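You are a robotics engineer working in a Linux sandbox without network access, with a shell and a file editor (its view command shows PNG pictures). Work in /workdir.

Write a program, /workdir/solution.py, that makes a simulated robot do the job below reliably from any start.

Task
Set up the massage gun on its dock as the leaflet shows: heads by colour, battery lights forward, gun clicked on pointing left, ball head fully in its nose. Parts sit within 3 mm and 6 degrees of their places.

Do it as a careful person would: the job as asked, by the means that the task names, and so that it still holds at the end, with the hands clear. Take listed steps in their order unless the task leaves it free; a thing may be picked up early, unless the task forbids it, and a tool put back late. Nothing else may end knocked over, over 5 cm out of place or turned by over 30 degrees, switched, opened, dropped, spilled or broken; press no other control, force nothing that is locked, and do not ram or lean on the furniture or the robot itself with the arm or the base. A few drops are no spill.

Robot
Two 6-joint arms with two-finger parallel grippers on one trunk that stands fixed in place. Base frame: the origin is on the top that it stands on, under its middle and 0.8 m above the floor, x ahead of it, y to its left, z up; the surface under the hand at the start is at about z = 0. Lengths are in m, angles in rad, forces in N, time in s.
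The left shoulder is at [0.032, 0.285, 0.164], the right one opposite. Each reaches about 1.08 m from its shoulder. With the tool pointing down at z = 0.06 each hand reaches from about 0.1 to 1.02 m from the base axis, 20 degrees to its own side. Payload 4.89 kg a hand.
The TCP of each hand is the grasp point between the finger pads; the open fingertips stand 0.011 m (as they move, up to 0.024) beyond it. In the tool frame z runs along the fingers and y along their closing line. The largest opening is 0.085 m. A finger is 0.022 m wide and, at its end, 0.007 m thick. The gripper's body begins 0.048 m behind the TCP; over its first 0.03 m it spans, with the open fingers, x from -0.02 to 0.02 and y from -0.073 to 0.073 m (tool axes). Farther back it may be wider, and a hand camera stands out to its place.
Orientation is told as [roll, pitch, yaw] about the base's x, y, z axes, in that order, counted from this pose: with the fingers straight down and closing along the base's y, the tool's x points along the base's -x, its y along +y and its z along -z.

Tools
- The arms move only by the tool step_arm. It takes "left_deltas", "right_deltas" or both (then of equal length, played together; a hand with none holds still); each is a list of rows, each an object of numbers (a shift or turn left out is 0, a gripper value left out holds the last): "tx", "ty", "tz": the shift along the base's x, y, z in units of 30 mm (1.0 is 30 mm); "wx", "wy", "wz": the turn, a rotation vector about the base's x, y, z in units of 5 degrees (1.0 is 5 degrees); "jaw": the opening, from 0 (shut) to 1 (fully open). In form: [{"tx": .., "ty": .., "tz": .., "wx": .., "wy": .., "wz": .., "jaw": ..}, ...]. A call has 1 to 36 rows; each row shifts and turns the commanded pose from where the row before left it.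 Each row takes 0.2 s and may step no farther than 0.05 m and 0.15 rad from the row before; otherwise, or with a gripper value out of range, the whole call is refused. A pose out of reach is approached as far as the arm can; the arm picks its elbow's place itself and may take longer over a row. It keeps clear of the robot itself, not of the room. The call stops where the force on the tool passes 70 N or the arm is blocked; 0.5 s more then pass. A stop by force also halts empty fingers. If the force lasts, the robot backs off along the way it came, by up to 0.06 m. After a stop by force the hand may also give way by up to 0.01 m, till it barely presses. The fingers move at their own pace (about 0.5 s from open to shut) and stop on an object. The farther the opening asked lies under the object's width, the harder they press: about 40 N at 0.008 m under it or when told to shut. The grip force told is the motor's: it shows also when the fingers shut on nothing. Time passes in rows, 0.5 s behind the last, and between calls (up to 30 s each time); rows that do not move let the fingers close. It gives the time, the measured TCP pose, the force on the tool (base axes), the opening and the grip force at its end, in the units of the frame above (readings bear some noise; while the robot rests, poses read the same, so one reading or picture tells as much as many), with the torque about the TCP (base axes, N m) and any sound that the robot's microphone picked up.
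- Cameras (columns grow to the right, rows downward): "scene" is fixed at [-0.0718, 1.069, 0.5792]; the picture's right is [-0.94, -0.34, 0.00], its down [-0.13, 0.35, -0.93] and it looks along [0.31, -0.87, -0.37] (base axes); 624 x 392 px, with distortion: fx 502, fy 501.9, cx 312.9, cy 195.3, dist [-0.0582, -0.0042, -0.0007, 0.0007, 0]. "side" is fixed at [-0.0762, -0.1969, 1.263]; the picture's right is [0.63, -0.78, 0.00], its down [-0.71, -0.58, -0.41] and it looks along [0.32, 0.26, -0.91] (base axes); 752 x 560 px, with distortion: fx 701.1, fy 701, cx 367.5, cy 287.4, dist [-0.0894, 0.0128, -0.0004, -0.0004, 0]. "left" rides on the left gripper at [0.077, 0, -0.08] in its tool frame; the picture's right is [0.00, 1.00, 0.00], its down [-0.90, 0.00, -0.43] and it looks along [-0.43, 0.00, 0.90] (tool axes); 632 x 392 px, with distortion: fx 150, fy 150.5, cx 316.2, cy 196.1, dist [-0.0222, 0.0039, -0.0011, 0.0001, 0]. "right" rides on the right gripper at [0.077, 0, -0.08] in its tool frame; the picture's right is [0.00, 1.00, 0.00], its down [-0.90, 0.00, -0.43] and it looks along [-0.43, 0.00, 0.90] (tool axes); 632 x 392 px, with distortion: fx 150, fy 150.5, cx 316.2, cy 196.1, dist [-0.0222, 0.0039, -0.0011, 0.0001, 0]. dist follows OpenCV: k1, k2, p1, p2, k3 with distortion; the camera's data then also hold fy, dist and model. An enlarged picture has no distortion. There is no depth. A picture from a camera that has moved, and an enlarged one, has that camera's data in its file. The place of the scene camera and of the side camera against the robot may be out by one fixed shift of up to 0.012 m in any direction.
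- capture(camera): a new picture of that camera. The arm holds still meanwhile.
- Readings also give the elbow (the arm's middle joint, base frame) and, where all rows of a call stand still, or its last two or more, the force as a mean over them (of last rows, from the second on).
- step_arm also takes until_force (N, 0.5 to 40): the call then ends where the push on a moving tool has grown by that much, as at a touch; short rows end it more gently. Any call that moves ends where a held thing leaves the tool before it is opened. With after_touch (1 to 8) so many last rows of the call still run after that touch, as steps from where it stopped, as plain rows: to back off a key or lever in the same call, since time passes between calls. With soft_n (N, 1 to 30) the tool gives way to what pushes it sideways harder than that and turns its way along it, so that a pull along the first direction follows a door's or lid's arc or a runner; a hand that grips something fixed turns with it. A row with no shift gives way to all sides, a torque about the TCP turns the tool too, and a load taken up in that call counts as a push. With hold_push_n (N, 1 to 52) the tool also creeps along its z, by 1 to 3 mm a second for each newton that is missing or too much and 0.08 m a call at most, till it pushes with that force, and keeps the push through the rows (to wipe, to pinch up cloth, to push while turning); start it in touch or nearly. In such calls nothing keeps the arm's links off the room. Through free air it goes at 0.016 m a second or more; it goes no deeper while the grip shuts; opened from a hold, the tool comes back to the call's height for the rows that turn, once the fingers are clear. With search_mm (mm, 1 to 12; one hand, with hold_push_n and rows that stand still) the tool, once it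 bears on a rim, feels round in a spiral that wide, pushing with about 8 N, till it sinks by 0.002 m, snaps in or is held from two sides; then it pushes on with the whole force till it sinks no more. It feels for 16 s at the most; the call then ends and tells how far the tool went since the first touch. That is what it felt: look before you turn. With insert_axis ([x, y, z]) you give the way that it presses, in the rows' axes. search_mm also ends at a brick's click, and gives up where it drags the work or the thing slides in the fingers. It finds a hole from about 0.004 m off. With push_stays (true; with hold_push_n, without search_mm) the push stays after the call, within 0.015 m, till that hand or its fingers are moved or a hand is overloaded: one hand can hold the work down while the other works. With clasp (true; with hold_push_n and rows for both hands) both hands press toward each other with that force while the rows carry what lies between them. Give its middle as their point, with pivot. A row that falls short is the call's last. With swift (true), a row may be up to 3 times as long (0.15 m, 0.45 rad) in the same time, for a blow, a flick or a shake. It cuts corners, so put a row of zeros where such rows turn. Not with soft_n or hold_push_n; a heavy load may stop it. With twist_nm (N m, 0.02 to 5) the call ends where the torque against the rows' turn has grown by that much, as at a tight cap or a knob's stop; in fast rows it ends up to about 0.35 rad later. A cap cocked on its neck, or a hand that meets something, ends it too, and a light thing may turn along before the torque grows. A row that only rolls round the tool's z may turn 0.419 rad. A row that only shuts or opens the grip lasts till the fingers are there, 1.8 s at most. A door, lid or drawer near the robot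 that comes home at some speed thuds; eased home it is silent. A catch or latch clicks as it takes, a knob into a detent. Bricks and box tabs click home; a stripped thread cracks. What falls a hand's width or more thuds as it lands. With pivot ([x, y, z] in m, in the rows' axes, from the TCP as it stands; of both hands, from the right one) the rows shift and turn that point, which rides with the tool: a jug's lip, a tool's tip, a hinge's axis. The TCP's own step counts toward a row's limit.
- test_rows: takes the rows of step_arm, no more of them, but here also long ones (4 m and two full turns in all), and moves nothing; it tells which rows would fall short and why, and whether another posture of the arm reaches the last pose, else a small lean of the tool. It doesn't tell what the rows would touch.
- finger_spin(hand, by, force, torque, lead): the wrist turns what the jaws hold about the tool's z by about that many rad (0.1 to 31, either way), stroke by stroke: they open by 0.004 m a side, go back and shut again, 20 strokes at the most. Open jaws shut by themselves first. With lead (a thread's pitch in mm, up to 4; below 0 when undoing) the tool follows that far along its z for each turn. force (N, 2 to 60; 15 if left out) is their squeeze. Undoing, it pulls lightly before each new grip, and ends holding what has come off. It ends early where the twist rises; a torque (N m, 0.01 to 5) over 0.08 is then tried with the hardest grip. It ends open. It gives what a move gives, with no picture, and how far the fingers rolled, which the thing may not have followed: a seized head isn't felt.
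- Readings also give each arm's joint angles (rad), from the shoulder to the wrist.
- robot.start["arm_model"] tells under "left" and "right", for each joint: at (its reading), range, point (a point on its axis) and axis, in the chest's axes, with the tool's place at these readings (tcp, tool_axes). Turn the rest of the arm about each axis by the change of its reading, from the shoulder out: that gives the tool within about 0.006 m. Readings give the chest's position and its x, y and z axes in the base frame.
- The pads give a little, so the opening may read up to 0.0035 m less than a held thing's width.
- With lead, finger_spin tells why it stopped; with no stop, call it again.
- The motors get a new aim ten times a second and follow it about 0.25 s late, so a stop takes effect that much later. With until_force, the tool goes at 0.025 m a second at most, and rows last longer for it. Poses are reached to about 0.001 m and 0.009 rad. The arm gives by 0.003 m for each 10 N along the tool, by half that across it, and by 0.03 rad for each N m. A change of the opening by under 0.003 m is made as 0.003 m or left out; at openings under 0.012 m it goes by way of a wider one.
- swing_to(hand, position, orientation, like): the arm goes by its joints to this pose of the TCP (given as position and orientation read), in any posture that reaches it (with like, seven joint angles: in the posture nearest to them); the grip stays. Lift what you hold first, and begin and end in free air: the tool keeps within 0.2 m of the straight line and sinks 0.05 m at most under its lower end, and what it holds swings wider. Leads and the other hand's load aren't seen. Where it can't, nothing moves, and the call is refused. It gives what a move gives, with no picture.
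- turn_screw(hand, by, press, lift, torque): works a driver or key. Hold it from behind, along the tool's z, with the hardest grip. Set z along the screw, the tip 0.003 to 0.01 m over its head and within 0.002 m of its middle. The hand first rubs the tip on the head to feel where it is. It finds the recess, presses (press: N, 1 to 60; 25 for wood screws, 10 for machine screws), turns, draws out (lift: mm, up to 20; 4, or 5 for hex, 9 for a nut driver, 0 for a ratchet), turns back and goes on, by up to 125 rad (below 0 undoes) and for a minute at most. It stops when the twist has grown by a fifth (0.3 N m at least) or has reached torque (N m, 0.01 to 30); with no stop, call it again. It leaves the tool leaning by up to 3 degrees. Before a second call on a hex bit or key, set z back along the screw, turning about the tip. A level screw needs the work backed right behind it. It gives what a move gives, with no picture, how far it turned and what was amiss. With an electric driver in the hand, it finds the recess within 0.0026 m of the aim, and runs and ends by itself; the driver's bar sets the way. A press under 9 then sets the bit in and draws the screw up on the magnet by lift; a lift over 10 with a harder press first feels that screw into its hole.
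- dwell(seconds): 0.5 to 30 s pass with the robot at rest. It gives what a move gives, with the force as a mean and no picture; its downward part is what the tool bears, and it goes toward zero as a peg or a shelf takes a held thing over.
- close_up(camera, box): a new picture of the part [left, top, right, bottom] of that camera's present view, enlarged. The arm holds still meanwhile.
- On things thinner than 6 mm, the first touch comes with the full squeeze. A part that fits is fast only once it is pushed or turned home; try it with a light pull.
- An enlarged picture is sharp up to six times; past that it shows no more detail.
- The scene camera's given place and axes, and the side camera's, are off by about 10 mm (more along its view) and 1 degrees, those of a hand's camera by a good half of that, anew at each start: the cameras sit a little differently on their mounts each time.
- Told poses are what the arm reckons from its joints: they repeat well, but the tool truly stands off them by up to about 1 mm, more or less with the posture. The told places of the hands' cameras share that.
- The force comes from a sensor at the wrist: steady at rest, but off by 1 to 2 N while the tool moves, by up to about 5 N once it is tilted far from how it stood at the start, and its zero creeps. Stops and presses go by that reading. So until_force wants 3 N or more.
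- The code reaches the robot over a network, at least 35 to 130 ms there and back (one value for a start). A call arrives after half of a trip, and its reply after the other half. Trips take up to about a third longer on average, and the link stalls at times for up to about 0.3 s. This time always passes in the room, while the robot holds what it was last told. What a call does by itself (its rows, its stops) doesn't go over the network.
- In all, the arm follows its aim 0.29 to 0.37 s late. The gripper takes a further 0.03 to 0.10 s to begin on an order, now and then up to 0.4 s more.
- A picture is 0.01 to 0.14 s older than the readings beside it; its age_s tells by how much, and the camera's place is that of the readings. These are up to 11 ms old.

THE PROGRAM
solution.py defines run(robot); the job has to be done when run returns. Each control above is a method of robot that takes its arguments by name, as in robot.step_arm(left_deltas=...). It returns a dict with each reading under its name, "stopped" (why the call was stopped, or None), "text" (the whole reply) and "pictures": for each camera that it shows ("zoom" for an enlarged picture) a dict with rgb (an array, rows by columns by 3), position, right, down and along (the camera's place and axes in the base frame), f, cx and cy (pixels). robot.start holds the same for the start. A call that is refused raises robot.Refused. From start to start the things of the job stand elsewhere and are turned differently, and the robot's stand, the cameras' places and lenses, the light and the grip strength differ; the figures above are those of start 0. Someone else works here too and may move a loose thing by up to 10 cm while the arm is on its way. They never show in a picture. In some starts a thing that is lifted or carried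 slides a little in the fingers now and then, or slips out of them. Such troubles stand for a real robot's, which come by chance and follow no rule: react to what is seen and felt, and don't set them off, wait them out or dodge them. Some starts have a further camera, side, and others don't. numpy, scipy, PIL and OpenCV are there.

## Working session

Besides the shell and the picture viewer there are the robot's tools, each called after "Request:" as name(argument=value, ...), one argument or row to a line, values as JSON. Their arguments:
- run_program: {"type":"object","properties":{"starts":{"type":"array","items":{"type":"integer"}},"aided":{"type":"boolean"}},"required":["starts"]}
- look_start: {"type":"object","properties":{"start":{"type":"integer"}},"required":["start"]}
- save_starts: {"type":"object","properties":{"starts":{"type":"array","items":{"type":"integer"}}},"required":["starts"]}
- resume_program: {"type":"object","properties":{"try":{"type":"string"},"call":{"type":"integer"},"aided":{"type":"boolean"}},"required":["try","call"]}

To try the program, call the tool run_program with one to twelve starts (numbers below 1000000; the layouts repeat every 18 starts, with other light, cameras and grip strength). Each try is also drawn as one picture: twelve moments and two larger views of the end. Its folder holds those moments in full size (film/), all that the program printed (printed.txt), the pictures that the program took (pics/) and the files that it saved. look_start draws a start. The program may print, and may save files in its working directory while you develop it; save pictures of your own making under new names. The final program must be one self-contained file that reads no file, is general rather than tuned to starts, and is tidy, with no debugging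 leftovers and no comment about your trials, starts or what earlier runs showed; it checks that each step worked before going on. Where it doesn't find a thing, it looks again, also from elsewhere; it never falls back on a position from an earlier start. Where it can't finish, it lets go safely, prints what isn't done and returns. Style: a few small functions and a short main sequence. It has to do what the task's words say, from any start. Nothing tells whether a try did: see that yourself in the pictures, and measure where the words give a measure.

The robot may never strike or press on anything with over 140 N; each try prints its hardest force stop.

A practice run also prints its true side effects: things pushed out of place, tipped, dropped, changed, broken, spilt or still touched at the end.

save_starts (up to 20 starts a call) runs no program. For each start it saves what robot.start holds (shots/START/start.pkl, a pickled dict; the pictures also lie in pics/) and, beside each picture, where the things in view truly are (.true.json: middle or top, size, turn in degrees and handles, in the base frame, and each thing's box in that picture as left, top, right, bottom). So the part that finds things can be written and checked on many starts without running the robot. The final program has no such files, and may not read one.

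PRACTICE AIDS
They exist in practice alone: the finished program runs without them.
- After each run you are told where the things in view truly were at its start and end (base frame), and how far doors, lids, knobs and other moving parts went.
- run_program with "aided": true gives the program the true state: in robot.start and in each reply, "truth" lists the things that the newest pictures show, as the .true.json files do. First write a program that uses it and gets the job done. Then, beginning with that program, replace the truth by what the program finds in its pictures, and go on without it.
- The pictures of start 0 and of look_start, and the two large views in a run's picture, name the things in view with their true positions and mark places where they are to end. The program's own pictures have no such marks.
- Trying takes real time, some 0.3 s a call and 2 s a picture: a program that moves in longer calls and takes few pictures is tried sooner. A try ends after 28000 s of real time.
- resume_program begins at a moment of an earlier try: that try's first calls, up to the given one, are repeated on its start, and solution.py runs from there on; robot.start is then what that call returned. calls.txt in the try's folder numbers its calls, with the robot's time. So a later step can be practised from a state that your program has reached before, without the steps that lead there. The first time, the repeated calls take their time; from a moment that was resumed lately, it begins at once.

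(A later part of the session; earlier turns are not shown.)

```bash
cd /workdir && cat src/e_reach.py src/f_plan.py src/g_hand.py
```

```text
# ---------------------------------------------------------------- reach and clearance

DOWN = np.diag([-1.0, 1.0, -1.0, 1.0])
SHOULDER = np.array([0.06, 0.42, 0.164])
LENS = pose([0.077, 0, -0.08], [[0, -0.903, -0.43], [1, 0, 0], [0, -0.43, 0.903]])
ROOMY = 0.025


def fingertip(opening):
    """How far the fingertips stand beyond the TCP."""
    return 23.5 * MM - 13 * MM * (np.asarray(opening) / 0.085) ** 2.6


def gripper(opening, width=None):
    """Spheres (x, y, z, radius) that cover the gripper while it moves between two openings, in the tool frame."""
    pad, tip = opening / 2 / MM, fingertip(width or opening) / MM
    groups = [((-7.2, 0, 7.2), (pad + 3.8,), (tip - 3.8, tip - 10), 4), ((-4, 4), (pad + 7.5,), tip - np.r_[15:40:8], 7.5),
              ((0,), (pad + 21,), (tip - 52,), 14), ((-9, 9), (pad + 11,), (tip - 52,), 10),
              ((-5, 5), (pad + 8, pad + 31), (tip - 68,), 15),
              ((0,), (10, 32, 54), (-69,), 21), ((55, 82), (4,), (-101,), 24), ((-37,), (10,), (-97, -112), 21)]
    return MM * np.array([(x, y * sign, z, radius) for xs, ys, zs, radius in groups
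                          for x, y, z, sign in itertools.product(xs, ys, zs, (1, -1))])


def posture(side, tools):
    """For tool poses: spheres along the arm, its bearing, the last joint's angle and the margin of reach."""
    mirror = np.array([1, side, 1])
    across, ahead = tools[..., :3, 0] * mirror, tools[..., :3, 2] * mirror
    wrist = tools[..., :3, 3] * mirror - 0.242 * ahead - SHOULDER
    span = length(wrist[..., :2])
    bearing = np.arctan2(wrist[..., 1], wrist[..., 0]) + np.arcsin(0.134 / np.maximum(span, 0.134))
    outward = np.stack([np.cos(bearing), np.sin(bearing), 0 * bearing], -1)
    inward = np.cross(outward, UP)
    link = unit(np.cross(inward, ahead))
    second = wrist - 0.1 * link
    first = second - 0.134 * inward
    out, reach = np.sum(first * outward, -1), length(first)
    lift = np.arctan2(first[..., 2], out) + np.arccos(np.clip((0.425 ** 2 + reach ** 2 - 0.392 ** 2) / (0.85 * reach), -1, 1))
    elbow = 0.425 * (np.cos(lift)[..., None] * outward + np.sin(lift)[..., None] * UP)
    roll = np.arctan2(np.sum(np.cross(link, across) * ahead, -1), -np.sum(link * across, -1))
    links = [(0.138 * inward, elbow + 0.138 * inward, 0.06), (elbow, first, 0.052), (first, second, 0.05),
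             (second - 0.015 * link, wrist, 0.047), (wrist - 0.015 * ahead, wrist + 0.125 * ahead, 0.043)]
    spheres = np.stack([np.insert((a + (b - a) * share + SHOULDER) * mirror, 3, radius, -1)
                        for a, b, radius in links for share in np.linspace(0, 1, 5)], -2)
    margins = [span - 0.17, out - 0.06, reach - 0.17, 0.812 - reach, 0.15 * (3 - abs(roll)), -0.25 - ahead[..., 2]]
    return spheres, bearing, roll, np.min(margins, 0)


def placed(poses, spheres):
    centres = carry(poses, spheres[..., :3])
    return np.concatenate([centres, np.broadcast_to(spheres[..., 3:], centres.shape[:-1] + (1,))], -1)


def clearance(spheres, obstacles):
    """The least gap, up to ROOMY, between each set of spheres and the (solid, pose) obstacles."""
    gaps = np.full(spheres.shape[:-2], ROOMY)
    lows, highs = (spheres[..., :3] - spheres[..., 3:]).min(-2), (spheres[..., :3] + spheres[..., 3:]).max(-2)
    for solid, place in obstacles:
        corners = carry(place, solid.corners)
        near = np.maximum(lows - corners.max(0), corners.min(0) - highs).max(-1) < gaps
        local, radii = (spheres[near][..., :3] - place[:3, 3]) @ place[:3, :3], spheres[near][..., 3]
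        each = np.maximum(local - solid.high, solid.low - local).max(-1) - radii
        close = each < gaps[near][:, None]
        each[close] = solid.distance(local[close]) - radii[close]
        gaps[near] = np.minimum(gaps[near], each.min(-1))
    return gaps


def parking(side):
    return shifted(DOWN, [0.46, 0.63 * side, 0.41])


@functools.cache
def fixtures(side):
    """The mast and the other arm at its parking place, as obstacles."""
    spheres = np.vstack([posture(-side, parking(-side))[0], placed(parking(-side), gripper(0.085))])
    rays = unit(np.array([ray for ray in itertools.product((-1, 0, 1), repeat=3) if any(ray)]))
    skins = spheres[:, None, :3] + (spheres[:, None, 3:] + 0.045) * rays
    return [(solid, pose()) for solid in [MAST] + [Solid(None, np.vstack(skin)) for skin in np.split(skins, [5, 15])]]


def leeway(side, tools, spheres, obstacles):
    """The clearance of the arm and of spheres that ride with the tool; below zero, too, where a pose is out of reach."""
    arm, _, _, margin = posture(side, tools)
    spheres = np.concatenate([arm, placed(tools, spheres)], -2)
    upper_arm = length(spheres[:, 12::2, None, :3] - arm[:, None, :5, :3]) - spheres[:, 12::2, None, 3]
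    gaps = np.minimum(margin, upper_arm.min((1, 2)) - 0.085) / 2
    within = gaps > 0
    for group in np.split(spheres[within], [1, 10, 25], 1)[1:]:
        gaps[within] = np.minimum(gaps[within], clearance(group, obstacles + fixtures(side)))
    return gaps


def upright(lean, yaw):
    """The tool pointing down, turned by yaw degrees and then leant by a level rotation vector."""
    return pose(axes=Rotation.from_rotvec(lean).as_matrix()) @ spin('z', yaw) @ DOWN


def sweep(side, start, end, stride=0.035):
    """Tool poses on the straight way from start to end, turning the way round that the wrist allows."""
    ends = np.stack([start, end])
    leans = unit(np.cross(-UP, ends[:, :3, 2])) * np.radians(angle(-UP, ends[:, :3, 2]))[:, None]
    yaws = heading(inverse(upright(leans, 0) @ DOWN) @ ends @ DOWN)
    _, bearing, roll, _ = posture(side, ends)
    yaws[1] += 360 * np.round((side * np.degrees(np.diff(roll + bearing)[0]) - np.diff(yaws)[0]) / 360)
    turn = np.radians(abs(yaws[1] - yaws[0])) + length(leans[1] - leans[0])
    share = np.linspace(0, 1, 2 + int(max(apart(start, end)[0] / stride, turn / 0.13)))[1:]
    mix = np.c_[1 - share, share]
    return shifted(upright(mix @ leans, mix @ yaws), mix @ ends[:, :3, 3])



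# ---------------------------------------------------------------- planning

GAP = 4 * MM
BACK = pose([0, 0, -0.06])
Move = collections.namedtuple('Move', 'cost hand start grasp width goal')


@functools.cache
def grips(thing):
    """The tool poses, in a thing's frame, in which the fingers can take it; their widths and their costs."""
    rows, own = [], [(solid, pose()) for solid in thing.solids]
    pitch, flip, depth = np.array(list(itertools.product(range(0, 360, 15), (0, 180), (3, 8, 14, 20)))).T
    for line, width in thing.holds:
        tools = line @ spin('y', pitch) @ DOWN @ spin('z', flip) @ pose(np.outer(depth * MM - fingertip(width), UP))
        free = clearance(placed(tools, gripper(width)), own) > -MM
        for back in (0, 0.015, 0.03):
            free &= clearance(placed(tools @ pose(-back * UP), gripper(width + 2 * GAP)), own) > 3 * MM
        costs = abs(depth - 12) / 4 + tools[:, 2, 0] + (width != thing.holds[0][1]) + abs(line[0, 3]) / 0.01
        rows.append((tools[free], np.full(free.sum(), width), costs[free]))
    return [np.concatenate(column) for column in zip(*rows)]


@functools.cache
def bulk(thing):
    """Spheres that fill a thing."""
    axes = [np.arange(-thing.radius, thing.radius, thing.radius / 6) + middle for middle in thing.middle]
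    points = np.array(list(itertools.product(*axes)))
    depths = -np.min([solid.distance(points) for solid in thing.solids], 0)
    corners = np.vstack([solid.rough[::2] for solid in thing.solids])
    return np.vstack([np.c_[points, depths][depths > 2 * MM], np.insert(corners, 3, 0, 1)])


def effort(hand, tools, widths, obstacles, wanted=True):
    """How awkward it is to take or leave something at each tool pose; infinite where it can't be done."""
    leans = angle(tools[..., :3, 2], -UP)
    gaps = np.where(wanted & (leans < 64), ROOMY, 0.0)
    for width, way in itertools.product(np.unique(widths), (tools, tools @ pose(-0.025 * UP), tools @ BACK, shifted(tools, 0.03 * UP))):
        left = (gaps > MM) & (widths == width)
        gaps[left] = np.minimum(gaps[left], leeway(hand.side, way[left], gripper(width + 2 * GAP, width), obstacles))
    rolls = posture(hand.side, tools)[2]
    return np.where(gaps > MM, leans / 15 + 7 * ramp(gaps, 0.012, 0) ** 2 + 0.2 * abs(rolls), np.inf)


def rests(bench, thing):
    """Poses in which a thing can be left on a free part of the board, the roomiest first."""
    lying = [SIDEWAYS @ spin('z', roll) for roll in ([0] if thing is BALL else [90, -90])]
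    turns = np.concatenate(spin('z', np.arange(0, 360, 30))[:, None] @ (lying + [pose()] * (thing is BATTERY)))
    turns = shifted(turns, np.c_[-thing.centre(turns)[:, :2], -carry(turns, thing.corners)[..., 2].min(1)])
    spots = MM * np.array([(x, y, 0) for x in (-80, -30, 20, 70) for y in (-240, -205, 205, 240)])
    places = bench.places[BOARD] @ np.concatenate(pose(spots)[:, None] @ turns)
    standing = [item for item in bench.obstacles(thing) if item[0] not in (BOARD.solids[0], KEEP_OUT[0])]
    gaps = clearance(placed(places, bulk(thing)), standing)
    order = np.argsort(-gaps + 0.01 * DICE.random(len(gaps)))
    return places[order][gaps[order] > 0.01]


def transfers(bench, thing, starts, goals):
    """For each goal, the least awkward move to it from one of the starts."""
    (grasps, widths, costs), obstacles, moves = grips(thing), bench.obstacles(thing), []
    for hand in bench.hands:
        picks = effort(hand, starts[:, None] @ grasps, widths, obstacles) + costs + (hand is not bench.hand)
        totals = picks.min(0) + effort(hand, goals[:, None] @ grasps, widths, obstacles, np.isfinite(picks.min(0)))
        moves.append([Move(total[grip], hand, starts[picks[:, grip].argmin()], grasps[grip], widths[grip], goal)
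                      for goal, total, grip in zip(goals, totals, totals.argmin(1))])
    return [cheapest(pair) for pair in zip(*moves)]


def cheapest(moves):
    return min(moves, key=lambda move: move.cost, default=Move(np.inf, *[None] * 5))


def plan(bench, thing):
    """The next move of a part: into its seat, or to a rest from where that goes much more easily."""
    starts, seats = bench.places[thing] @ thing.alike, bench.seat(thing) @ thing.alike
    best = cheapest(transfers(bench, thing, starts, seats))
    places = rests(bench, thing) if best.cost > 20 else []
    for first in range(0, len(places), 60):
        there, on = (transfers(bench, thing, ends, places[first:first + 60]) for ends in (starts, seats))
        best = cheapest([best] + [a._replace(cost=a.cost + b.cost) for a, b in zip(there, on)])
        if best.cost < 26 + first / 10:
            break
    return best

# ---------------------------------------------------------------- moving

class Hand:
    """One arm with its gripper and its camera."""

    def __init__(self, robot, name):
        self.robot, self.name, self.side = robot, name, 1 if name == 'left' else -1
        self.reply, self.camera = robot.start, Camera()
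        self.load, self.clicked = np.zeros((0, 4)), False

    def read(self, key):
        return self.reply[f'{self.name}_{key}']

    @property
    def pose(self):
        return pose(self.read('position'), Rotation.from_euler('xyz', self.read('orientation')).as_matrix()) @ DOWN

    @property
    def spheres(self):
        return np.vstack([gripper(self.read('width')), self.load])

    def call(self, control, **arguments):
        try:
            reply = control(**arguments)
        except self.robot.Refused as refusal:
            raise Trouble(f'the robot refused: {refusal}') from refusal
        self.clicked |= any(sound in str(reply.get('heard')) for sound in ('snap', 'click'))
        return reply

    def send(self, rows, **options):
        """Plays rows, and tells whether something stopped the hand."""
        for first in range(0, len(rows), 36):
            self.reply = self.call(self.robot.step_arm, **{f'{self.name}_deltas': rows[first:first + 36]}, **options)
            if self.reply['stopped']:
                return True
        return False

    def rows(self, poses):
        poses = np.concatenate([[self.pose], poses])
        turns = Rotation.from_matrix(poses[1:, :3, :3] @ poses[:-1, :3, :3].swapaxes(1, 2)).as_rotvec()
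        steps = np.c_[np.diff(poses[:, :3, 3], axis=0) / 0.03, np.degrees(turns) / 5]
        return [dict(zip(('tx', 'ty', 'tz', 'wx', 'wy', 'wz'), step)) for step in steps.tolist()]

    def route(self, stops, stride=0.035):
        """The poses of the straight ways through the stops, with a halt at each."""
        ways = [sweep(self.side, a, b, stride) for a, b in zip([self.pose] + stops, stops)]
        return np.concatenate([np.concatenate([way, way[-1:]]) for way in ways])

    def go(self, *stops, within=2 * MM):
        """Moves through free air, and makes sure of having arrived."""
        for way in (list(stops), [stops[-1]], [stops[-1]]):
            if self.send(self.rows(self.route(way))):
                raise Trouble(f'the {self.name} hand was stopped: {self.reply["stopped"]}')
            off, turned = apart(self.pose, stops[-1])
            if off < within and turned < 300 * within or off > 0.015:
                break
        if off > within + 2 * MM or turned > 300 * within + 1.5:
            raise Trouble(f'the {self.name} hand fell short of its aim')

    def feel(self, target, force, stride=5 * MM):
        """Moves straight on till the target or a touch, and tells how far short it ended."""
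        self.send(self.rows(sweep(self.side, self.pose, target, stride)), until_force=force)
        return apart(self.pose, target)[0]

    def way(self, target, obstacles):
        """The stops of a clear way up, across and down to the target, no higher than it has to be; or None."""
        start, best, widest = self.pose, None, 0
        low = max(start[2, 3], target[2, 3])
        for height, detour in itertools.product(np.arange(low, max(low, 0.42) + MM, 0.025), (0, 1)):
            stops = [start] + [shifted(end, UP * (height - end[2, 3])) for end in (start, target)] + [target]
            if detour:
                middle = sweep(self.side, *stops[1:3])
                stops.insert(2, pose([0.38, 0.1 * self.side, height], middle[len(middle) // 2, :3, :3]))
            rise, *cross, sink = (leeway(self.side, sweep(self.side, a, b, 0.015), self.spheres, obstacles)
                                  for a, b in itertools.pairwise(stops))
            gap = np.concatenate(cross).min() - 0.008 * detour
            if gap > widest + 2 * MM and min(rise.min(), sink.min()) > min(rise[0], sink[-1], 5 * MM) - 3 * MM:
                best, widest = [b for a, b in itertools.pairwise(stops) if sum(apart(a, b)) > MM] or [target], gap
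            if widest > 0.02:
                break
        return best

    def travel(self, target, obstacles):
        way = self.way(target, obstacles)
        if not way:
            raise Trouble(f'the {self.name} hand has no clear way')
        self.go(*way)

    def jaws(self, opening):
        self.send([{'jaw': float(np.clip(opening / 0.085, 0, 1))}, {}])
        return self.read('width')

    def snap(self, centre, radius):
        """An enlarged picture of what lies within the radius of a point."""
        x, y, z = carry(inverse(self.pose @ LENS), centre[None])[0]
        middle = np.array([316, 196]) + 150 * np.array([x, y]) / max(z, 0.03)
        half = np.clip(150 * radius / max(z, 0.03), 33, 196) * np.array([316 / 196, 1])
        middle = np.clip(middle, half, [632, 392] - half)
        reply = self.call(self.robot.close_up, camera=self.name, box=np.r_[middle - half, middle + half].astype(int).tolist())
        fingers = gripper(self.read('width'))
        return View(reply['pictures']['zoom'], self.camera, centre, placed(self.pose, fingers[fingers[:, 2] > -0.09]))

    def look(self, centre, radius, distance, slant, bearing, obstacles, yaw=None):
        """Takes a picture of a place from a direction, or from as near to that direction as the arm gets."""
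        grid = itertools.product((slant, 0.7 * slant, 0.3 * slant), (0, -25, 25, -50, 50), (0, 0.06), range(-180, 180, 30))
        slants, turns, extra, yaws = np.array(list(grid)).T
        tools = upright(np.radians(slants)[:, None] * spin('z', bearing + turns)[:, :3, 1], yaws)
        tools = shifted(tools, centre - (distance + extra)[:, None] * tools[:, :3, 2] - (tools @ LENS)[:, :3, 3])
        twist = abs(posture(self.side, tools)[2] - posture(self.side, self.pose)[2]) if yaw is None \
            else -8 * np.cos(np.radians(yaws - yaw))
        cost = angle(tools[:, :3, 2], tools[0, :3, 2]) + 100 * extra + 3 * twist
        free = leeway(self.side, tools, self.spheres, obstacles) > 0.02
        for tool in tools[free][np.argsort(cost[free])][:20]:
            if way := self.way(tool, obstacles):
                self.go(*way, within=0.01)
                return [self.snap(centre, radius)]
        return []
```

```bash
cd /workdir && cat src/h_bench.py src/i_job.py
```

```text
# ---------------------------------------------------------------- keeping track

STATIONS = [(0, 30, -120, -110), (0, 30, -20, 0), (0, 0, 0, 110),
            (0.23, 35, 180, 180), (0.23, 35, 90, 180), (0.23, 35, 0, 0), (0.23, 35, -100, 0)]
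HAUNTS = MM * np.array([(x, y, 40) for x in (0, -170, 120) for y in (0, -200, 200, -380, 380)])
SPACE = MM * np.mgrid[-280:190:7, -480:480:7, -4:185:7].reshape(3, -1).T


class Bench:
    """The two hands, and where the things were last seen. One hand works while the other is parked."""

    def __init__(self, robot):
        self.hands = [Hand(robot, 'left'), Hand(robot, 'right')]
        self.hand, self.places, self.traces = self.hands[0], {}, {}
        self.seated, self.lost, self.clicked = set(), set(), False

    def solids(self, *without):
        return [(solid, place) for thing, place in self.places.items() if thing not in without for solid in thing.solids]

    def obstacles(self, *without):
        return self.solids(*without) + [(solid, self.places[BOARD]) for solid in KEEP_OUT]

    def wary(self):
        """The obstacles for a hand that looks about, and can't be sure where the loose parts are."""
        return self.obstacles() + [(UNSEEN, self.places[BOARD])]

    def seat(self, part):
        return self.places[DOCK] @ part.seat

    def use(self, hand):
        if hand is not self.hand:
            self.hand.travel(parking(self.hand.side), self.wary())
        self.hand = hand
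        return hand

    def note(self, thing, place):
        """Records where a thing is; the seated parts go along with the dock."""
        motion = place @ inverse(self.places[thing])
        for rider in {thing} | (self.seated if thing is DOCK else set()):
            self.places[rider] = motion @ self.places[rider]

    def forget(self, part):
        if part in self.places:
            self.traces[part] = part.centre(self.places.pop(part))
        self.seated.discard(part)

    def confirm(self, thing, views, spread, held=()):
        """Whether the views show a thing close to where it should be; if so its place is refined."""
        fit = Fit(thing, self.places[thing], views, self.solids(thing) + list(held), spread)
        if fit.share > 0.45 and fit.matched > 40:
            self.note(thing, fit.place)
            return True
        return False

    def review(self, views):
        """Forgets the loose parts that the views show to be gone, and tells whether there were any."""
        fits = {part: Fit(part, self.places[part], views, self.solids(part), play(2, 3), reaches=(3, 1))
                for part in PARTS if part in self.places and part not in self.seated}
        gone = [part for part, fit in fits.items() if fit.share < 0.3 and fit.visible > 3 * part.radius / MM]
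        for part in gone:
            self.forget(part)
        return bool(gone)

    def identify(self, views):
        """Finds in the views what it can of the parts whose places aren't known."""
        for part in (part for part in PARTS if part not in self.places):
            points = carry(self.places[BOARD], SPACE)
            points = points[clearance(np.insert(points, 3, 0, 1)[:, None], self.solids()) > 4 * MM]
            fit = find(part, views, points, self.solids())
            if fit and fit.merit > 0.48:
                self.places[part] = fit.place
                self.lost.discard(part)

    def look_round(self, centre, radius, bearings, slant=35):
        """Views of a place from several sides."""
        if centre[1] * self.hand.side < -0.15:
            self.use(self.hands[int(centre[1] < 0)])
        return [view for bearing in bearings
                for view in self.hand.look(centre, radius, 0.17 + radius, slant, bearing, self.wary())]

    def search(self, wanted):
        """Looks for a part where it was last, then farther and farther away; others that have moved turn up on the way."""
        haunts = carry(self.places[BOARD], HAUNTS)
        near = self.traces.get(wanted, haunts[0])
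        for centre in [np.r_[near[:2], 0.05], *haunts[np.argsort(length(haunts - near))]]:
            views = self.look_round(centre, 0.16, (180, 90, 0, -90))
            self.review(views)
            self.identify(views)
            if wanted in self.places:
                return
        self.lost.add(wanted)
        raise Trouble(f'the {wanted.name} is nowhere to be seen')

    def follow_dock(self, views, held=()):
        """Refines the dock's place, finding it anew if it has been moved."""
        if not self.confirm(DOCK, views, play((4, 4, 0.3), (0.05, 0.05, 2)), held):
            x, y = self.places[DOCK][:2, 3, None] + np.arange(-0.12, 0.12, 0.012)
            fit = find_level(DOCK, self.look_round(self.places[DOCK][:3, 3], 0.2, (180, 0)), DOCK_TOP, x, y, range(-40, 41, 10))
            if fit.share > 0.5:
                self.note(DOCK, fit.place)
            raise Trouble('the dock was not seen where it had been')

    def is_home(self, part):
        """Whether a part was last seen in its seat, into which it can't sink. The gun stands proud till it has clicked."""
        if part not in self.places:
            return False
        place, seats = self.places[part], self.seat(part) @ part.alike
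        x, y, z = part.centre(place) - part.centre(seats[0])
        turn = np.min(abs((heading(inverse(seats) @ place) + 180) % 360 - 180)) if part.fold != ROUND else 0
        return length([x, y, max(z, z / 3)]) < (4.5 if part is GUN else 2.7) * MM \
            and angle(place[:3, 2], seats[0, :3, 2]) < 6.6 and turn < 4.5


def find_board(bench):
    """Raises both hands, and finds the dock and the board from above."""
    left, right = bench.hands
    right.go(shifted(right.pose, UP * max(0.38 - right.pose[2, 3], 0)), parking(right.side))
    left.go(shifted(left.pose, UP * max(0.38 - left.pose[2, 3], 0)))
    for y in (0, 0.2, -0.15):
        left.go(shifted(DOWN, [0.38, y, 0.38]))
        views, around = [left.snap(np.array([0.32, y, 0]), 0.3)], np.arange(-0.18, 0.18, 0.012)
        dock = find_level(DOCK, views, DOCK_TOP, 0.3 + around, y + 1.5 * around, range(-40, 41, 10))
        board = find_level(BOARD, views, BOARD_TOP, dock.place[0, 3] + around, dock.place[1, 3] + around, range(-16, 17, 8))
        if dock.share > 0.7 and board.share > 0.45:
            bench.places.update({DOCK: level(dock.place, DOCK_TOP), BOARD: level(board.place, BOARD_TOP)})
            return
    raise Trouble('the dock is nowhere to be seen')


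def survey(bench, hand):
    """Pictures the middle of the board and the hand's own end of it, and calibrates the hand's camera on the dock."""
    bench.use(hand)
    for _ in range(3):
        middle, central, outer = carry(bench.places[BOARD], 0.04 * UP[None])[0], [], []
        for out, slant, bearing, yaw in STATIONS:
            aim = middle + [0, out * hand.side, 0]
            for view in hand.look(aim, 0.15, 0.32, slant, bearing * hand.side, bench.wary(), yaw * hand.side):
                central.append(hand.snap(middle, 0.15) if out else view)
                outer += [view] * bool(out)
        dock = calibrate(hand.camera, central, bench.places[DOCK], [])
        if dock is not None:
            bench.places[DOCK] = dock
            board = Fit(BOARD, bench.places[BOARD], central + outer, bench.solids(BOARD), play(10, 2), reaches=(12, 6, 3, 1))
            bench.places[BOARD] = level(board.place, BOARD_TOP)
            return central + outer
        with contextlib.suppress(Trouble):
            bench.follow_dock(central[-1:])
    raise Trouble(f'the {hand.name} camera could not be calibrated')


# ---------------------------------------------------------------- handling

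PECKS = MM * np.array([(0, 0, 0), (0, 0, 0), (1.6, 0, 0), (-1.6, 0, 0), (0, 1.6, 0), (0, -1.6, 0),
                       (2, 2, 0), (-2, -2, 0), (2, -2, 0), (-2, 2, 0)])
HOVER = 12 * MM


def holding(hand, move):
    return abs(hand.read('width') - move.width + MM) < 4 * MM


def withdraw(hand):
    hand.go(hand.pose @ BACK, within=5 * MM)


def let_go(hand, move):
    hand.jaws(move.width + 2 * GAP)
    hand.load = np.zeros((0, 4))
    withdraw(hand)


def pick(bench, part, move):
    """Takes a part and lifts it clear, having made sure that it and its neighbours are still where they were."""
    hand, centre = bench.use(move.hand), part.centre(move.start)
    hand.jaws(move.width + 2 * GAP)
    hand.travel(move.start @ move.grasp @ BACK, bench.obstacles())
    bench.note(part, move.start)
    there = bench.confirm(part, [hand.snap(centre, part.radius + 0.015)], play((3, 3, 0.3), (0.1, 0.1, 2)))
    if not there or length(part.centre(bench.places[part]) - centre) > 4 * MM:
        bench.forget(part)
        raise Trouble(f'the {part.name} is not where it was')
    if bench.review([hand.snap(centre, 0.15)]):
        raise Trouble(f'something near the {part.name} has moved')
    target, out = bench.places[part] @ move.grasp, way_out(bench, part, move.start)
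    hand.go(target @ pose(-0.05 * UP), within=MM)
    missed = hand.feel(target, 6) > 2.5 * MM
    bench.forget(part)
    if missed:
        withdraw(hand)
        raise Trouble(f'the fingers met something on their way to the {part.name}')
    hand.jaws(move.width - 9 * MM)
    if not holding(hand, move):
        let_go(hand, move)
        raise Trouble(f'the fingers did not close on the {part.name}')
    hand.load = placed(inverse(move.grasp), bulk(part))
    hand.go(shifted(hand.pose, out * (part.depth + HOVER)), within=5 * MM)


def way_out(bench, part, place):
    """The direction in which a part leaves a pose: along its own axis from its seat, else upward."""
    return place[:3, 2] if apart(place, bench.seat(part))[0] < 0.02 else UP


def gauge(bench, part, move, grasp):
    """The tool's pose in the frame of the held part, as the hand's camera shows it."""
    hand, guess = move.hand, move.hand.pose @ inverse(grasp)
    views, frame = [hand.snap(part.centre(guess), part.radius + 0.012)], hand.pose @ pose(0.012 * UP)
    slid = breed(part, np.array([guess] * 16), views, play((6, 0, 6), (0, 12, 0)), frame)
    firm, loose = (Fit(part, start, views, bench.solids(), play((1.5, 1, 1.5), (0.7, 2, 0.7)), frame) for start in (guess, slid))
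    fit = loose if loose.merit > firm.merit + 0.08 else firm
    if not holding(hand, move) or fit.share < 0.25:
        raise Trouble(f'the {part.name} has slipped')
    hand.load = placed(inverse(hand.pose) @ fit.place, bulk(part))
    return inverse(fit.place) @ hand.pose


def aim(bench, part, goal, grasp):
    """Looks afresh at the dock; gives a held part's seat as it now stands, and where the opening that takes it is."""
    hand, on_dock = bench.hand, inverse(bench.places[DOCK]) @ goal
    held = [(solid, hand.pose @ inverse(grasp)) for solid in part.solids]
    bench.follow_dock([hand.snap(np.r_[goal[:2, 3], DOCK_TOP], 0.11)], held)
    goal = bench.places[DOCK] @ on_dock
    if part is not BALL:
        return goal, goal
    if not bench.confirm(GUN, [hand.snap(goal[:3, 3], 0.06)], play(1, (0.1, 0.1, 0.7)), held):
        raise Trouble('the gun was not seen where it had been')
    return goal, bench.places[GUN] @ inverse(bench.seat(GUN)) @ goal


def put(bench, part, move, goal):
    """Brings a held part to a pose, feels it in, trying round about if it lands on a rim, and lets go."""
    hand, grasp, out = move.hand, move.grasp, way_out(bench, part, goal)
    in_nose = part is BALL and out is not UP
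    force, beyond = (3, 3 * MM) if in_nose else (6, 4 * MM)
    hand.travel(shifted(goal, out * (part.depth + HOVER)) @ grasp, bench.obstacles())
    for peck in PECKS:
        grasp = gauge(bench, part, move, grasp)
        goal, entry = (goal, goal) if out is UP else aim(bench, part, goal, grasp)
        target = entry @ pose(peck) @ grasp
        if leeway(hand.side, target[None], gripper(move.width), bench.obstacles())[0] < -MM:
            raise Trouble(f'the {part.name} has slid too far in the fingers')
        hand.go(shifted(target, out * (part.depth + 5 * MM)), within=MM)
        hand.clicked = False
        if hand.feel(shifted(target, -out * beyond), force, MM) < beyond + 5 * MM:
            break
        hand.go(shifted(target, out * (part.depth + HOVER)))
    else:
        raise Trouble(f'the {part.name} would not go in')
    if in_nose:
        hand.feel(shifted(goal, -out * MM) @ grasp, 10, MM)
    bench.clicked |= part is GUN and hand.clicked
    bench.places[part] = goal
    let_go(hand, move)


def press_gun(bench):
    """Presses the gun onto the battery with the shut fingertips till it clicks."""
    tools = bench.places[GUN] @ pose([0, 0, 0.088 + fingertip(0)]) @ spin('z', [0, 90, 180, 270]) @ DOWN
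    costs = [effort(hand, tools, np.zeros(4), bench.obstacles(GUN)) + (hand is not bench.hand) for hand in bench.hands]
    side, turn = np.unravel_index(np.argmin(costs), (2, 4))
    hand, tool = bench.use(bench.hands[side]), tools[turn]
    hand.jaws(0)
    hand.travel(shifted(tool, HOVER * UP), bench.obstacles())
    hand.clicked = False
    hand.feel(shifted(tool, -6 * MM * UP), 4, MM)
    for _ in range(12 if apart(hand.pose, tool)[0] < 4 * MM else 0):
        if not hand.clicked and length(hand.read('contact_force')) < 58:
            hand.send([{'tz': -0.05}, {'tz': -0.05}, {}])
    hand.send([{'tz': 0.3}] * 3)
    bench.clicked = hand.clicked
    withdraw(hand)
    hand.jaws(0.085)


def inspect(bench, parts):
    """Looks at parts from several sides, and records which of them sit in their seats."""
    centre = np.mean([part.centre(bench.places[part]) for part in parts], 0)
    bearings = (180, -90, 0) if len(parts) > 1 else (180, 70 * np.sign(centre[1] - bench.places[DOCK][1, 3]))
    views = bench.look_round(centre, 0.11 + 0.005 * len(parts), bearings, 42)
    bench.follow_dock(views)
    for part in parts:
        there = bench.confirm(part, views, play(3, 6) if part is BALL else STANDING)
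        bench.seated.discard(part)
        if not there or part is BATTERY and lit(bench.places[part], views) < 0.3:
            bench.forget(part)
        elif bench.is_home(part):
            bench.seated.add(part)
    bench.review(views)


def transfer(bench, part, move):
    """Carries out a move. If the part can't be put down at its goal it goes back to where it was."""
    try:
        pick(bench, part, move)
        put(bench, part, move, move.goal)
    except Trouble:
        if len(move.hand.load):
            set_down(bench, part, move)
        raise
    if not bench.is_home(part):
        bench.forget(part)


def set_down(bench, part, move):
    """Frees the hand: the part goes back to its old place or, failing that, is lowered to where it touches."""
    hand = move.hand
    if holding(hand, move):
        with contextlib.suppress(Trouble):
            put(bench, part, move, move.start)
    if len(hand.load):
        if holding(hand, move):
            hand.feel(shifted(hand.pose, -UP * (hand.pose[2, 3] - 0.035)), 4, 3 * MM)
        let_go(hand, move)
    bench.forget(part)


def make_room(bench, part):
    """Moves aside the nearest loose neighbour of a part that the fingers can't get at."""
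    centre = part.centre(bench.places[part])
    loose = {other: length(other.centre(bench.places[other]) - centre) - other.radius
             for other in PARTS if other in bench.places and other not in bench.seated and other is not part}
    for other in sorted(loose, key=loose.get)[:3]:
        places = rests(bench, other)
        places = places[length(other.centre(places) - centre) > 0.15][:120]
        move = cheapest(transfers(bench, other, bench.places[other] @ other.alike, places)) if len(places) else cheapest([])
        if loose[other] < 0.08 and move.cost < np.inf:
            return transfer(bench, other, move)
    raise Trouble(f'the fingers cannot get at the {part.name}')


def is_done(bench, part):
    return part in bench.seated and (part is not GUN or bench.clicked)


def advance(bench, part):
    """Takes the next step toward having a part in its seat."""
    missing = [other for other in PARTS if other not in bench.places and other not in bench.lost]
    if missing:
        bench.search(missing[0])
    elif part is GUN and GUN in bench.seated:
        press_gun(bench)
        inspect(bench, [GUN])
    elif bench.is_home(part):
        inspect(bench, [part])
    elif (move := plan(bench, part)).cost < np.inf:
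        transfer(bench, part, move)
    else:
        make_room(bench, part)


def install(bench, part):
    """Works on a part till it sits in its seat, or too much has gone wrong."""
    for _ in range(14):
        if is_done(bench, part) or part in bench.lost or part.base is not DOCK and not is_done(bench, part.base):
            return
        try:
            advance(bench, part)
        except Trouble as trouble:
            print(f'{part.name}: {trouble}')


def run(robot):
    bench = Bench(robot)
    try:
        find_board(bench)
        bench.identify([view for hand in bench.hands for view in survey(bench, hand)])
        for _ in range(3):
            for part in PARTS:
                install(bench, part)
            with contextlib.suppress(Trouble):
                if bench.seated:
                    inspect(bench, [part for part in PARTS if part in bench.seated])
            if all(is_done(bench, part) for part in PARTS):
                break
        bench.hand.travel(parking(bench.hand.side), bench.wary())
    except Trouble as trouble:
        print(f'Stopped: {trouble}')
    undone = [part.name for part in PARTS if not is_done(bench, part)]
    print('Not done: ' + ', '.join(undone) if undone else 'The massage gun is set up.')
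```

```bash
cd /workdir && cat src/c_see.py src/d_find.py
```

```text
# ---------------------------------------------------------------- seeing

PAINTS = {'red': (358, 12, 0.45), 'orange': (23, 10, 0.6), 'yellow': (47, 10, 0.5), 'green': (130, 35, 0.3),
          'blue': (212, 18, 0.38), 'purple': (268, 25, 0.27), 'pink': (335, 13, 0.35), 'wood': (32, 16, 0.22)}


def likeness(rgb, colour):
    """From 0 to 1, how well pixels match a colour."""
    hsv = cv2.cvtColor(rgb.reshape(-1, 1, 3), cv2.COLOR_RGB2HSV).reshape(rgb.shape)
    hue, saturation, value = np.moveaxis(hsv, -1, 0)
    if colour == 'black':
        return ramp(value, 0.45, 0.3) * ramp(saturation * value, 0.1, 0.05)
    if colour not in PAINTS:
        return ramp(saturation, 0.6, 0.4) * ramp(value, 0.12, 0.25)
    centre, spread, least = PAINTS[colour]
    off = np.abs((hue - centre + 180) % 360 - 180)
    return ramp(off, spread + 3, spread - 3) * ramp(saturation, least - 0.08, least + 0.08) * ramp(value, 0.08, 0.16)


def border(colour, inside, outside):
    """From 0 to 1, how well pairs of pixels could lie on either side of the outline of something of that colour."""
    like = likeness(inside, colour)
    if colour == 'black':
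        return np.maximum(like, 0.2) * ramp(outside.max(-1) / (inside.max(-1) + 1e-3), 1.0, 1.25)
    if colour == 'grey':
        return likeness(outside, 'wood') * (1 - likeness(inside, 'wood'))
    return like * (1 - likeness(outside, colour)) if colour in PAINTS else like


class Camera:
    """What has been learnt of a hand camera: its mounting error and colour cast."""

    def __init__(self):
        self.error = np.zeros(6)
        self.gains = np.ones(3, np.float32)


class View:
    """An enlarged picture of a target, with the spheres of the fingers that stand in it."""

    def __init__(self, picture, camera, target, fingers):
        axes = Rotation.from_matrix(np.c_[picture['right'], picture['down'], picture['along']]).as_matrix()
        self.told, self.camera, self.target, self.fingers = pose(picture['position'], axes), camera, target, fingers
        self.focal, self.centre = picture['f'], np.array([picture['cx'], picture['cy']])
        self.raw = cv2.GaussianBlur(picture['rgb'].astype(np.float32) / 255, (0, 0), 0.7)
        self.size = np.array(self.raw.shape[1::-1])

    @property
    def pose(self):
        return self.told @ nudge(self.camera.error)

    def project(self, points):
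        place = self.pose
        local = (points - place[:3, 3]) @ place[:3, :3]
        return local[..., :2] * (self.focal / np.maximum(local[..., 2:], 1e-3)) + self.centre

    def pixels_per_mm(self, point):
        return self.focal * MM / max((inverse(self.pose) @ np.r_[point, 1])[2], 0.03)

    def shows(self, pixels, margin=1):
        return np.all((pixels >= margin) & (pixels <= self.size - 1 - margin), -1)

    def sees(self, points):
        """Whether points lie in the picture and not behind the fingers."""
        eye = self.pose[:3, 3]
        rays, centres = unit(points - eye), self.fingers[:, :3] - eye
        along = np.clip(rays @ centres.T, 0, length(points - eye)[..., None])
        misses = np.sum(centres ** 2, -1) - 2 * along * (rays @ centres.T) + along ** 2
        return self.shows(self.project(points), 4) & np.all(misses > (self.fingers[:, 3] + MM) ** 2, -1)

    def colours(self, pixels):
        pixels = pixels.astype(np.float32)
        return cv2.remap(self.raw, pixels, None, cv2.INTER_LINEAR, borderMode=cv2.BORDER_REPLICATE) * self.camera.gains


def outline(corners, poses, view, count, sides):
    """Evenly spread points of a solid's outline at each pose: own coordinates, pixels, normals, spacing."""
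    turn = np.linspace(0, 2 * np.pi, sides, endpoint=False)
    pixels = view.project(carry(poses, corners)).astype(np.float32)
    first = (np.float32([np.cos(turn), np.sin(turn)]).T @ pixels.swapaxes(1, 2)).argmax(-1)
    second, row = np.roll(first, -1, 1), np.arange(len(poses))[:, None]
    sides = pixels[row, second] - pixels[row, first]
    ends = np.cumsum(length(sides), 1)
    along = (np.arange(count) + 0.5) / count * ends[:, -1:]
    side = (along[..., None] > ends[:, None, :-1]).sum(-1)
    share = ((ends[row, side] - along) / np.maximum(length(sides[row, side]), 1e-6))[..., None]
    points = corners[first[row, side]] * share + corners[second[row, side]] * (1 - share)
    return points, view.project(carry(poses, points)), unit(sides[row, side])[..., ::-1] * [1, -1], ends[:, -1] / count


def edges_near(view, colour, pixels, normals, reach):
    """Along each normal, the offset in pixels of the likeliest edge of the colour, and its strength."""
    offsets = np.arange(-reach - 3, reach + 4)
    rgb = view.colours(pixels[:, None] + normals[:, None] * offsets[:, None])
    level = np.sqrt(rgb + 0.01)
    slope = length(level[:, 4:-2] - level[:, 2:-4])
    gate = border(colour, rgb[:, :-6], rgb[:, 6:])
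    peaks = slope >= ndimage.maximum_filter1d(slope, 3, axis=1)
    peaks[:, [0, -1]] = False
    strength = peaks * gate * slope ** 2 / (slope ** 2 + 0.035 ** 2)
    best = np.clip((strength * np.exp(-0.7 * (offsets[3:-3] / reach) ** 2)).argmax(1), 1, 2 * reach - 1)
    row = np.arange(len(best))
    before, at, after = (slope[row, best + k] for k in (-1, 0, 1))
    return best - reach + np.clip(0.5 * (after - before) / (2 * at - before - after + 1e-9), -1, 1), strength[row, best]


class Match:
    """The visible outline of a thing in one view, paired with the edges found near it."""

    def __init__(self, solids, place, view, others, reach_mm):
        self.view, eye, rows = view, view.pose[:3, 3], []
        self.scale = view.pixels_per_mm(place[:3, 3])
        reach = int(reach_mm * self.scale) + 3
        covers = [(solid, place) for solid in solids] + list(others)
        for solid in solids:
            count = int(np.clip(1600 * length(solid.high - solid.low), 16, 160))
            points, pixels, normals, spacing = (a[0] for a in outline(solid.corners, place[None], view, count, 72))
            seen = view.sees(carry(place, points)) & ~hidden(eye, carry(place, points), [c for c in covers if c[0] is not solid])
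            for twin in (s for s in solids if s is not solid and s.colour == solid.colour):
                seen &= ~twin.hides(*carry(inverse(place), eye[None]), beyond(eye, place, points))
            if seen.any():
                offset, strength = edges_near(view, solid.colour, pixels[seen], normals[seen], reach)
                goal = np.sum(pixels[seen] * normals[seen], -1) + offset
                rows.append(np.c_[points[seen], normals[seen], goal, strength, np.full(len(goal), spacing / self.scale)])
        rows = np.vstack(rows + [np.zeros((0, 8))])
        self.points, self.normals, (self.goal, self.strength, self.span) = rows[:, :3], rows[:, 3:5], rows[:, 5:].T

    def misfit(self, place):
        """How far in mm each outline point lies from its edge."""
        return (np.sum(self.view.project(carry(place, self.points)) * self.normals, -1) - self.goal) / self.scale

    def matched(self, place):
        """How many mm of the outline lie on an edge."""
        return np.sum(self.span * ramp(self.strength, 0.1, 0.4) * (abs(self.misfit(place)) < 0.6 + 0.6 / self.scale))


def beyond(eye, place, points):
    """The points, in own coordinates, moved farther along their lines of sight."""
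    return 2 * points - carry(inverse(place), eye[None])


def hidden(eye, points, covers):
    out = np.zeros(len(points), bool)
    for solid, place in covers:
        local = carry(inverse(place), np.vstack([eye, points]))
        rays = unit(local[1:] - local[0])
        near = length(np.cross(rays, solid.middle - local[0])) < length(solid.high - solid.middle)
        if near.any():
            out[near] |= solid.hides(local[0], local[1:][near])
    return out


def settle(residuals, weights, start, spread, softness):
    """Robust least squares on residuals in mm, with a prior of the given spread around zero."""
    state = np.array(start, float)
    for _ in range(3):
        now = residuals(state)
        slopes = np.array([residuals(state + step) - now for step in 1e-5 * np.eye(len(state))]).T / 1e-5
        trust = slopes.T * weights / (1 + (now / softness) ** 2) ** 2
        state -= np.linalg.solve(trust @ slopes + np.diag(spread ** -2.0), trust @ now + state / spread ** 2)
    return state


def about(frame, steps):
    """The motion(s) given by a shift and a turn in a frame's own axes."""
    return frame @ nudge(steps) @ inverse(frame)


def weights(matches):
    return np.concatenate([match.strength * match.span * min(match.scale, 2.5) for match in matches]) / 4


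class Fit:
    """A thing's pose, moved from a guess till its outline lies on edges; spread tells how freely, in the frame's axes."""

    def __init__(self, thing, guess, views, others, spread, frame=None, reaches=(4, 2, 1)):
        frame = pose(thing.centre(guess)) if frame is None else frame
        state = np.zeros(6)
        for reach in reaches:
            matches = [Match(thing.solids, about(frame, state) @ guess, view, others, reach) for view in views]
            state = settle(lambda s: np.concatenate([m.misfit(about(frame, s) @ guess) for m in matches]),
                           weights(matches), state, spread, 0.3 + 0.6 * reach)
        self.place = about(frame, state) @ guess
        self.visible = sum(match.span.sum() for match in matches)
        self.matched = sum(match.matched(self.place) for match in matches)
        self.share, self.merit = self.matched / (self.visible + 1e-9), self.matched / (self.visible + 100)


def play(shift, turn):
    """A spread of so many mm and degrees."""
    return np.r_[np.ones(3) * shift * MM, np.ones(3) * np.radians(turn)]

# ---------------------------------------------------------------- finding

DICE = np.random.default_rng(0)
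RESTING = np.concatenate(spin('z', np.arange(0, 360, 12))[:, None] @ [pose(), *SIDEWAYS @ spin('z', [0, 90, 180, 270])])
ANYHOW = pose(axes=Rotation.random(400, random_state=0).as_matrix())
STANDING = play(3, (0.03, 0.03, 6))


def resemblance(thing, places, views, reach_mm):
    """For each pose, roughly how many mm of the thing's outline part its colours from their surroundings."""
    total = np.zeros(len(places))
    for view, solid in itertools.product(views, thing.solids):
        scale = view.pixels_per_mm(thing.centre(places).mean(0))
        _, pixels, normals, spacing = outline(solid.rough, places, view, 14, 16)
        depth = np.minimum(reach_mm * scale, spacing[:, None, None])
        inside, outside = view.colours(pixels - normals * depth), view.colours(pixels + normals * reach_mm * scale)
        edges = border(solid.colour, inside, outside) * ramp(length(np.sqrt(inside) - np.sqrt(outside)), 0.02, 0.1)
        total += np.sum(edges * view.shows(pixels), 1) * spacing / scale
    return total


def breed(thing, places, views, spread, frame=None, reaches=(6, 4.5, 3, 2, 1.5), kept=16):
    """Improves guesses by chance changes, keeping the best of each round, and gives the very best."""
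    for reach in reaches:
        places = places[np.argsort(-resemblance(thing, places, views, reach))[:kept]]
        parents = np.repeat(places, 12, 0)
        frames = pose(thing.centre(parents)) if frame is None else frame
        steps = DICE.normal(size=(len(parents), 6)) * spread * reach / reaches[0]
        places = np.concatenate([places, about(frames, steps) @ parents])
    return places[resemblance(thing, places, views, reaches[-1]).argmax()]


def blobs(solid, views, points):
    """For each point, how much the views show there a patch of the solid's colour and thickness."""
    votes, voters = np.zeros((2, len(points)))
    for view in views:
        rgb, pixels, scale = view.raw * view.camera.gains, view.project(points), view.pixels_per_mm(view.target)
        paint = likeness(rgb, solid.colour)
        if solid.colour == 'black':
            paint *= ramp(rgb.max(-1), 0.45, 0.12)
        blur = 0.3 * min(solid.high - solid.low) / MM * scale
        paint = cv2.GaussianBlur(paint, (0, 0), blur) - cv2.GaussianBlur(paint, (0, 0), 3 * blur)
        paint = np.sqrt(cv2.dilate(paint, np.ones((int(4 * scale) | 1,) * 2)).clip(0))
        shown = view.shows(pixels)
        votes[shown] += paint[tuple(pixels[shown].round().astype(int).T[::-1])]
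        voters += shown
    return votes / (voters + 0.7) * (voters > 1)


def peaks(votes, points, count=6):
    """The middles of the clusters of points with the most votes."""
    order = np.argsort(-votes)[:20000]
    for _ in range(count):
        if len(order) and votes[order[0]] > 0.4 * votes.max() > 0:
            near = length(points[order] - points[order[0]]) < 0.035
            yield np.average(points[order[near]], 0, ramp(votes[order[near]] / votes[order[0]], 0.7, 1))
            order = order[~near]


def lit(place, views):
    """From 0 to 1, how clearly the battery's lights show where this pose puts them; a half if no view faces that side."""
    lamps = carry(place, LIGHTS)
    facing = [view for view in views if angle(-place[:3, 1], view.pose[:3, 3] - lamps[0]) < 78 and view.sees(lamps).all()]
    return max((likeness(view.colours(view.project(lamps[None])), 'green').mean() for view in facing), default=0.5)


def polish(thing, guess, views, others):
    """The best fit from a guess and from those of its turns that look much the same; plumb, if that fits as well."""
    fit = Fit(thing, guess, views, others, play(10, 20))
    turns = {ROUND: [], 5: [24, 48], 2: [90], 1: [90, 180, 270] if thing is BATTERY else []}[thing.fold]
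    twins = [Fit(thing, fit.place @ spin('z', turn), views, others, play(10, 20)) for turn in turns]
    fit = max([fit] + twins, key=lambda fit: fit.merit + (lit(fit.place, views) if thing is BATTERY else 0))
    if angle(fit.place[:3, 2], UP) > 8:
        if thing.fold == ROUND:
            fit.place = fit.place @ spin('z', np.degrees(np.arctan2(fit.place[2, 1], fit.place[2, 0])))
        return fit
    plumb = pose(thing.centre(fit.place)) @ spin('z', heading(fit.place)) @ pose(-thing.middle)
    return max(Fit(thing, plumb, views, others, STANDING), fit, key=lambda other: other.merit - 0.07 * (other is fit))


def guesses(thing, point):
    """Sets of poses with the thing's first solid near the point, and how each may vary: resting on the board, or anyhow."""
    places = pose(point) @ np.concatenate([RESTING, ANYHOW]) @ pose(-thing.solids[0].middle)
    heights = carry(places, thing.corners)[..., 2].min(1) - BOARD_TOP
    resting = (abs(heights) < 0.025) & (np.arange(len(places)) < len(RESTING))
    return [(shifted(places, -heights[:, None] * UP)[resting], play((4, 4, 1), (0, 0, 8))),
            (places[heights > -0.02], play(3, 10))]


def find(thing, views, points, others):
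    """The fit of a part that lies anyhow at one of the points, or None."""
    fits = []
    for point in peaks(blobs(thing.solids[0], views, points), points):
        near = sorted((view for view in views if view.sees(point[None])[0]), key=lambda view: length(view.target - point))
        fits += [polish(thing, breed(thing, places, near[:6], spread), near[:9], others)
                 for places, spread in guesses(thing, point) if len(places) and len(near) > 1]
        if any(fit.merit > 0.55 for fit in fits):
            break
    return max(fits, key=lambda fit: fit.merit, default=None)


def find_level(thing, views, height, xs, ys, yaws):
    """The fit of the dock or the board, which lie level at a known height."""
    grid = np.array(list(itertools.product(xs, ys, [height], [0], [0], np.radians(yaws))))
    guess = breed(thing, nudge(grid), views, play((6, 6, 0), (0, 0, 3)), reaches=(8, 6, 4, 3))
    return Fit(thing, guess, views, [], play((10, 10, 5), (0.5, 0.5, 5)))


def calibrate(camera, views, dock, others):
    """Learns a camera's mounting error and colour cast from its views of the dock. Gives the dock's pose, or None."""
    def misfits(state):
        camera.error = state[:6]
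        return np.concatenate([match.misfit(dock @ nudge(state[6:])) for match in matches])

    around = np.arange(-0.024, 0.025, 0.008)
    fits = {view: find_level(DOCK, [view], dock[2, 3], dock[0, 3] + around, dock[1, 3] + around, [heading(dock)])
            for view in views}
    places = {view: fit.place for view, fit in fits.items() if fit.share > 0.7 and fit.matched > 700}
    if len(places) < 4:
        return None
    blank = MM * np.array([(x, y, 0) for x in (-45, 0, 45) for y in (-74, -17, 45, 122)])
    white = [view.colours(view.project(carry(place[None], blank)))[0, view.sees(carry(place, blank))]
             for view, place in places.items()]
    camera.gains *= 0.8 / np.median(np.vstack(white), 0)
    state, spread = np.r_[camera.error, np.zeros(6)], np.r_[play(10, 1), play((30, 30, 0.05), (0.01, 0.01, 10))]
    for reach, softness in ((2, 20), (2, 2), (1, 0.8), (1, 0.5)):
        matches = [Match(DOCK.solids, place, view, others, reach) for view, place in places.items()]
        state = settle(misfits, weights(matches), state, spread, softness)
        camera.error, found = state[:6], dock @ nudge(state[6:])
        places = dict.fromkeys(places, found)
    if sum(match.matched(found) > 0.8 * match.span.sum() for match in matches) >= 4:
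        return found
    camera.error = np.zeros(6)
    return None
```

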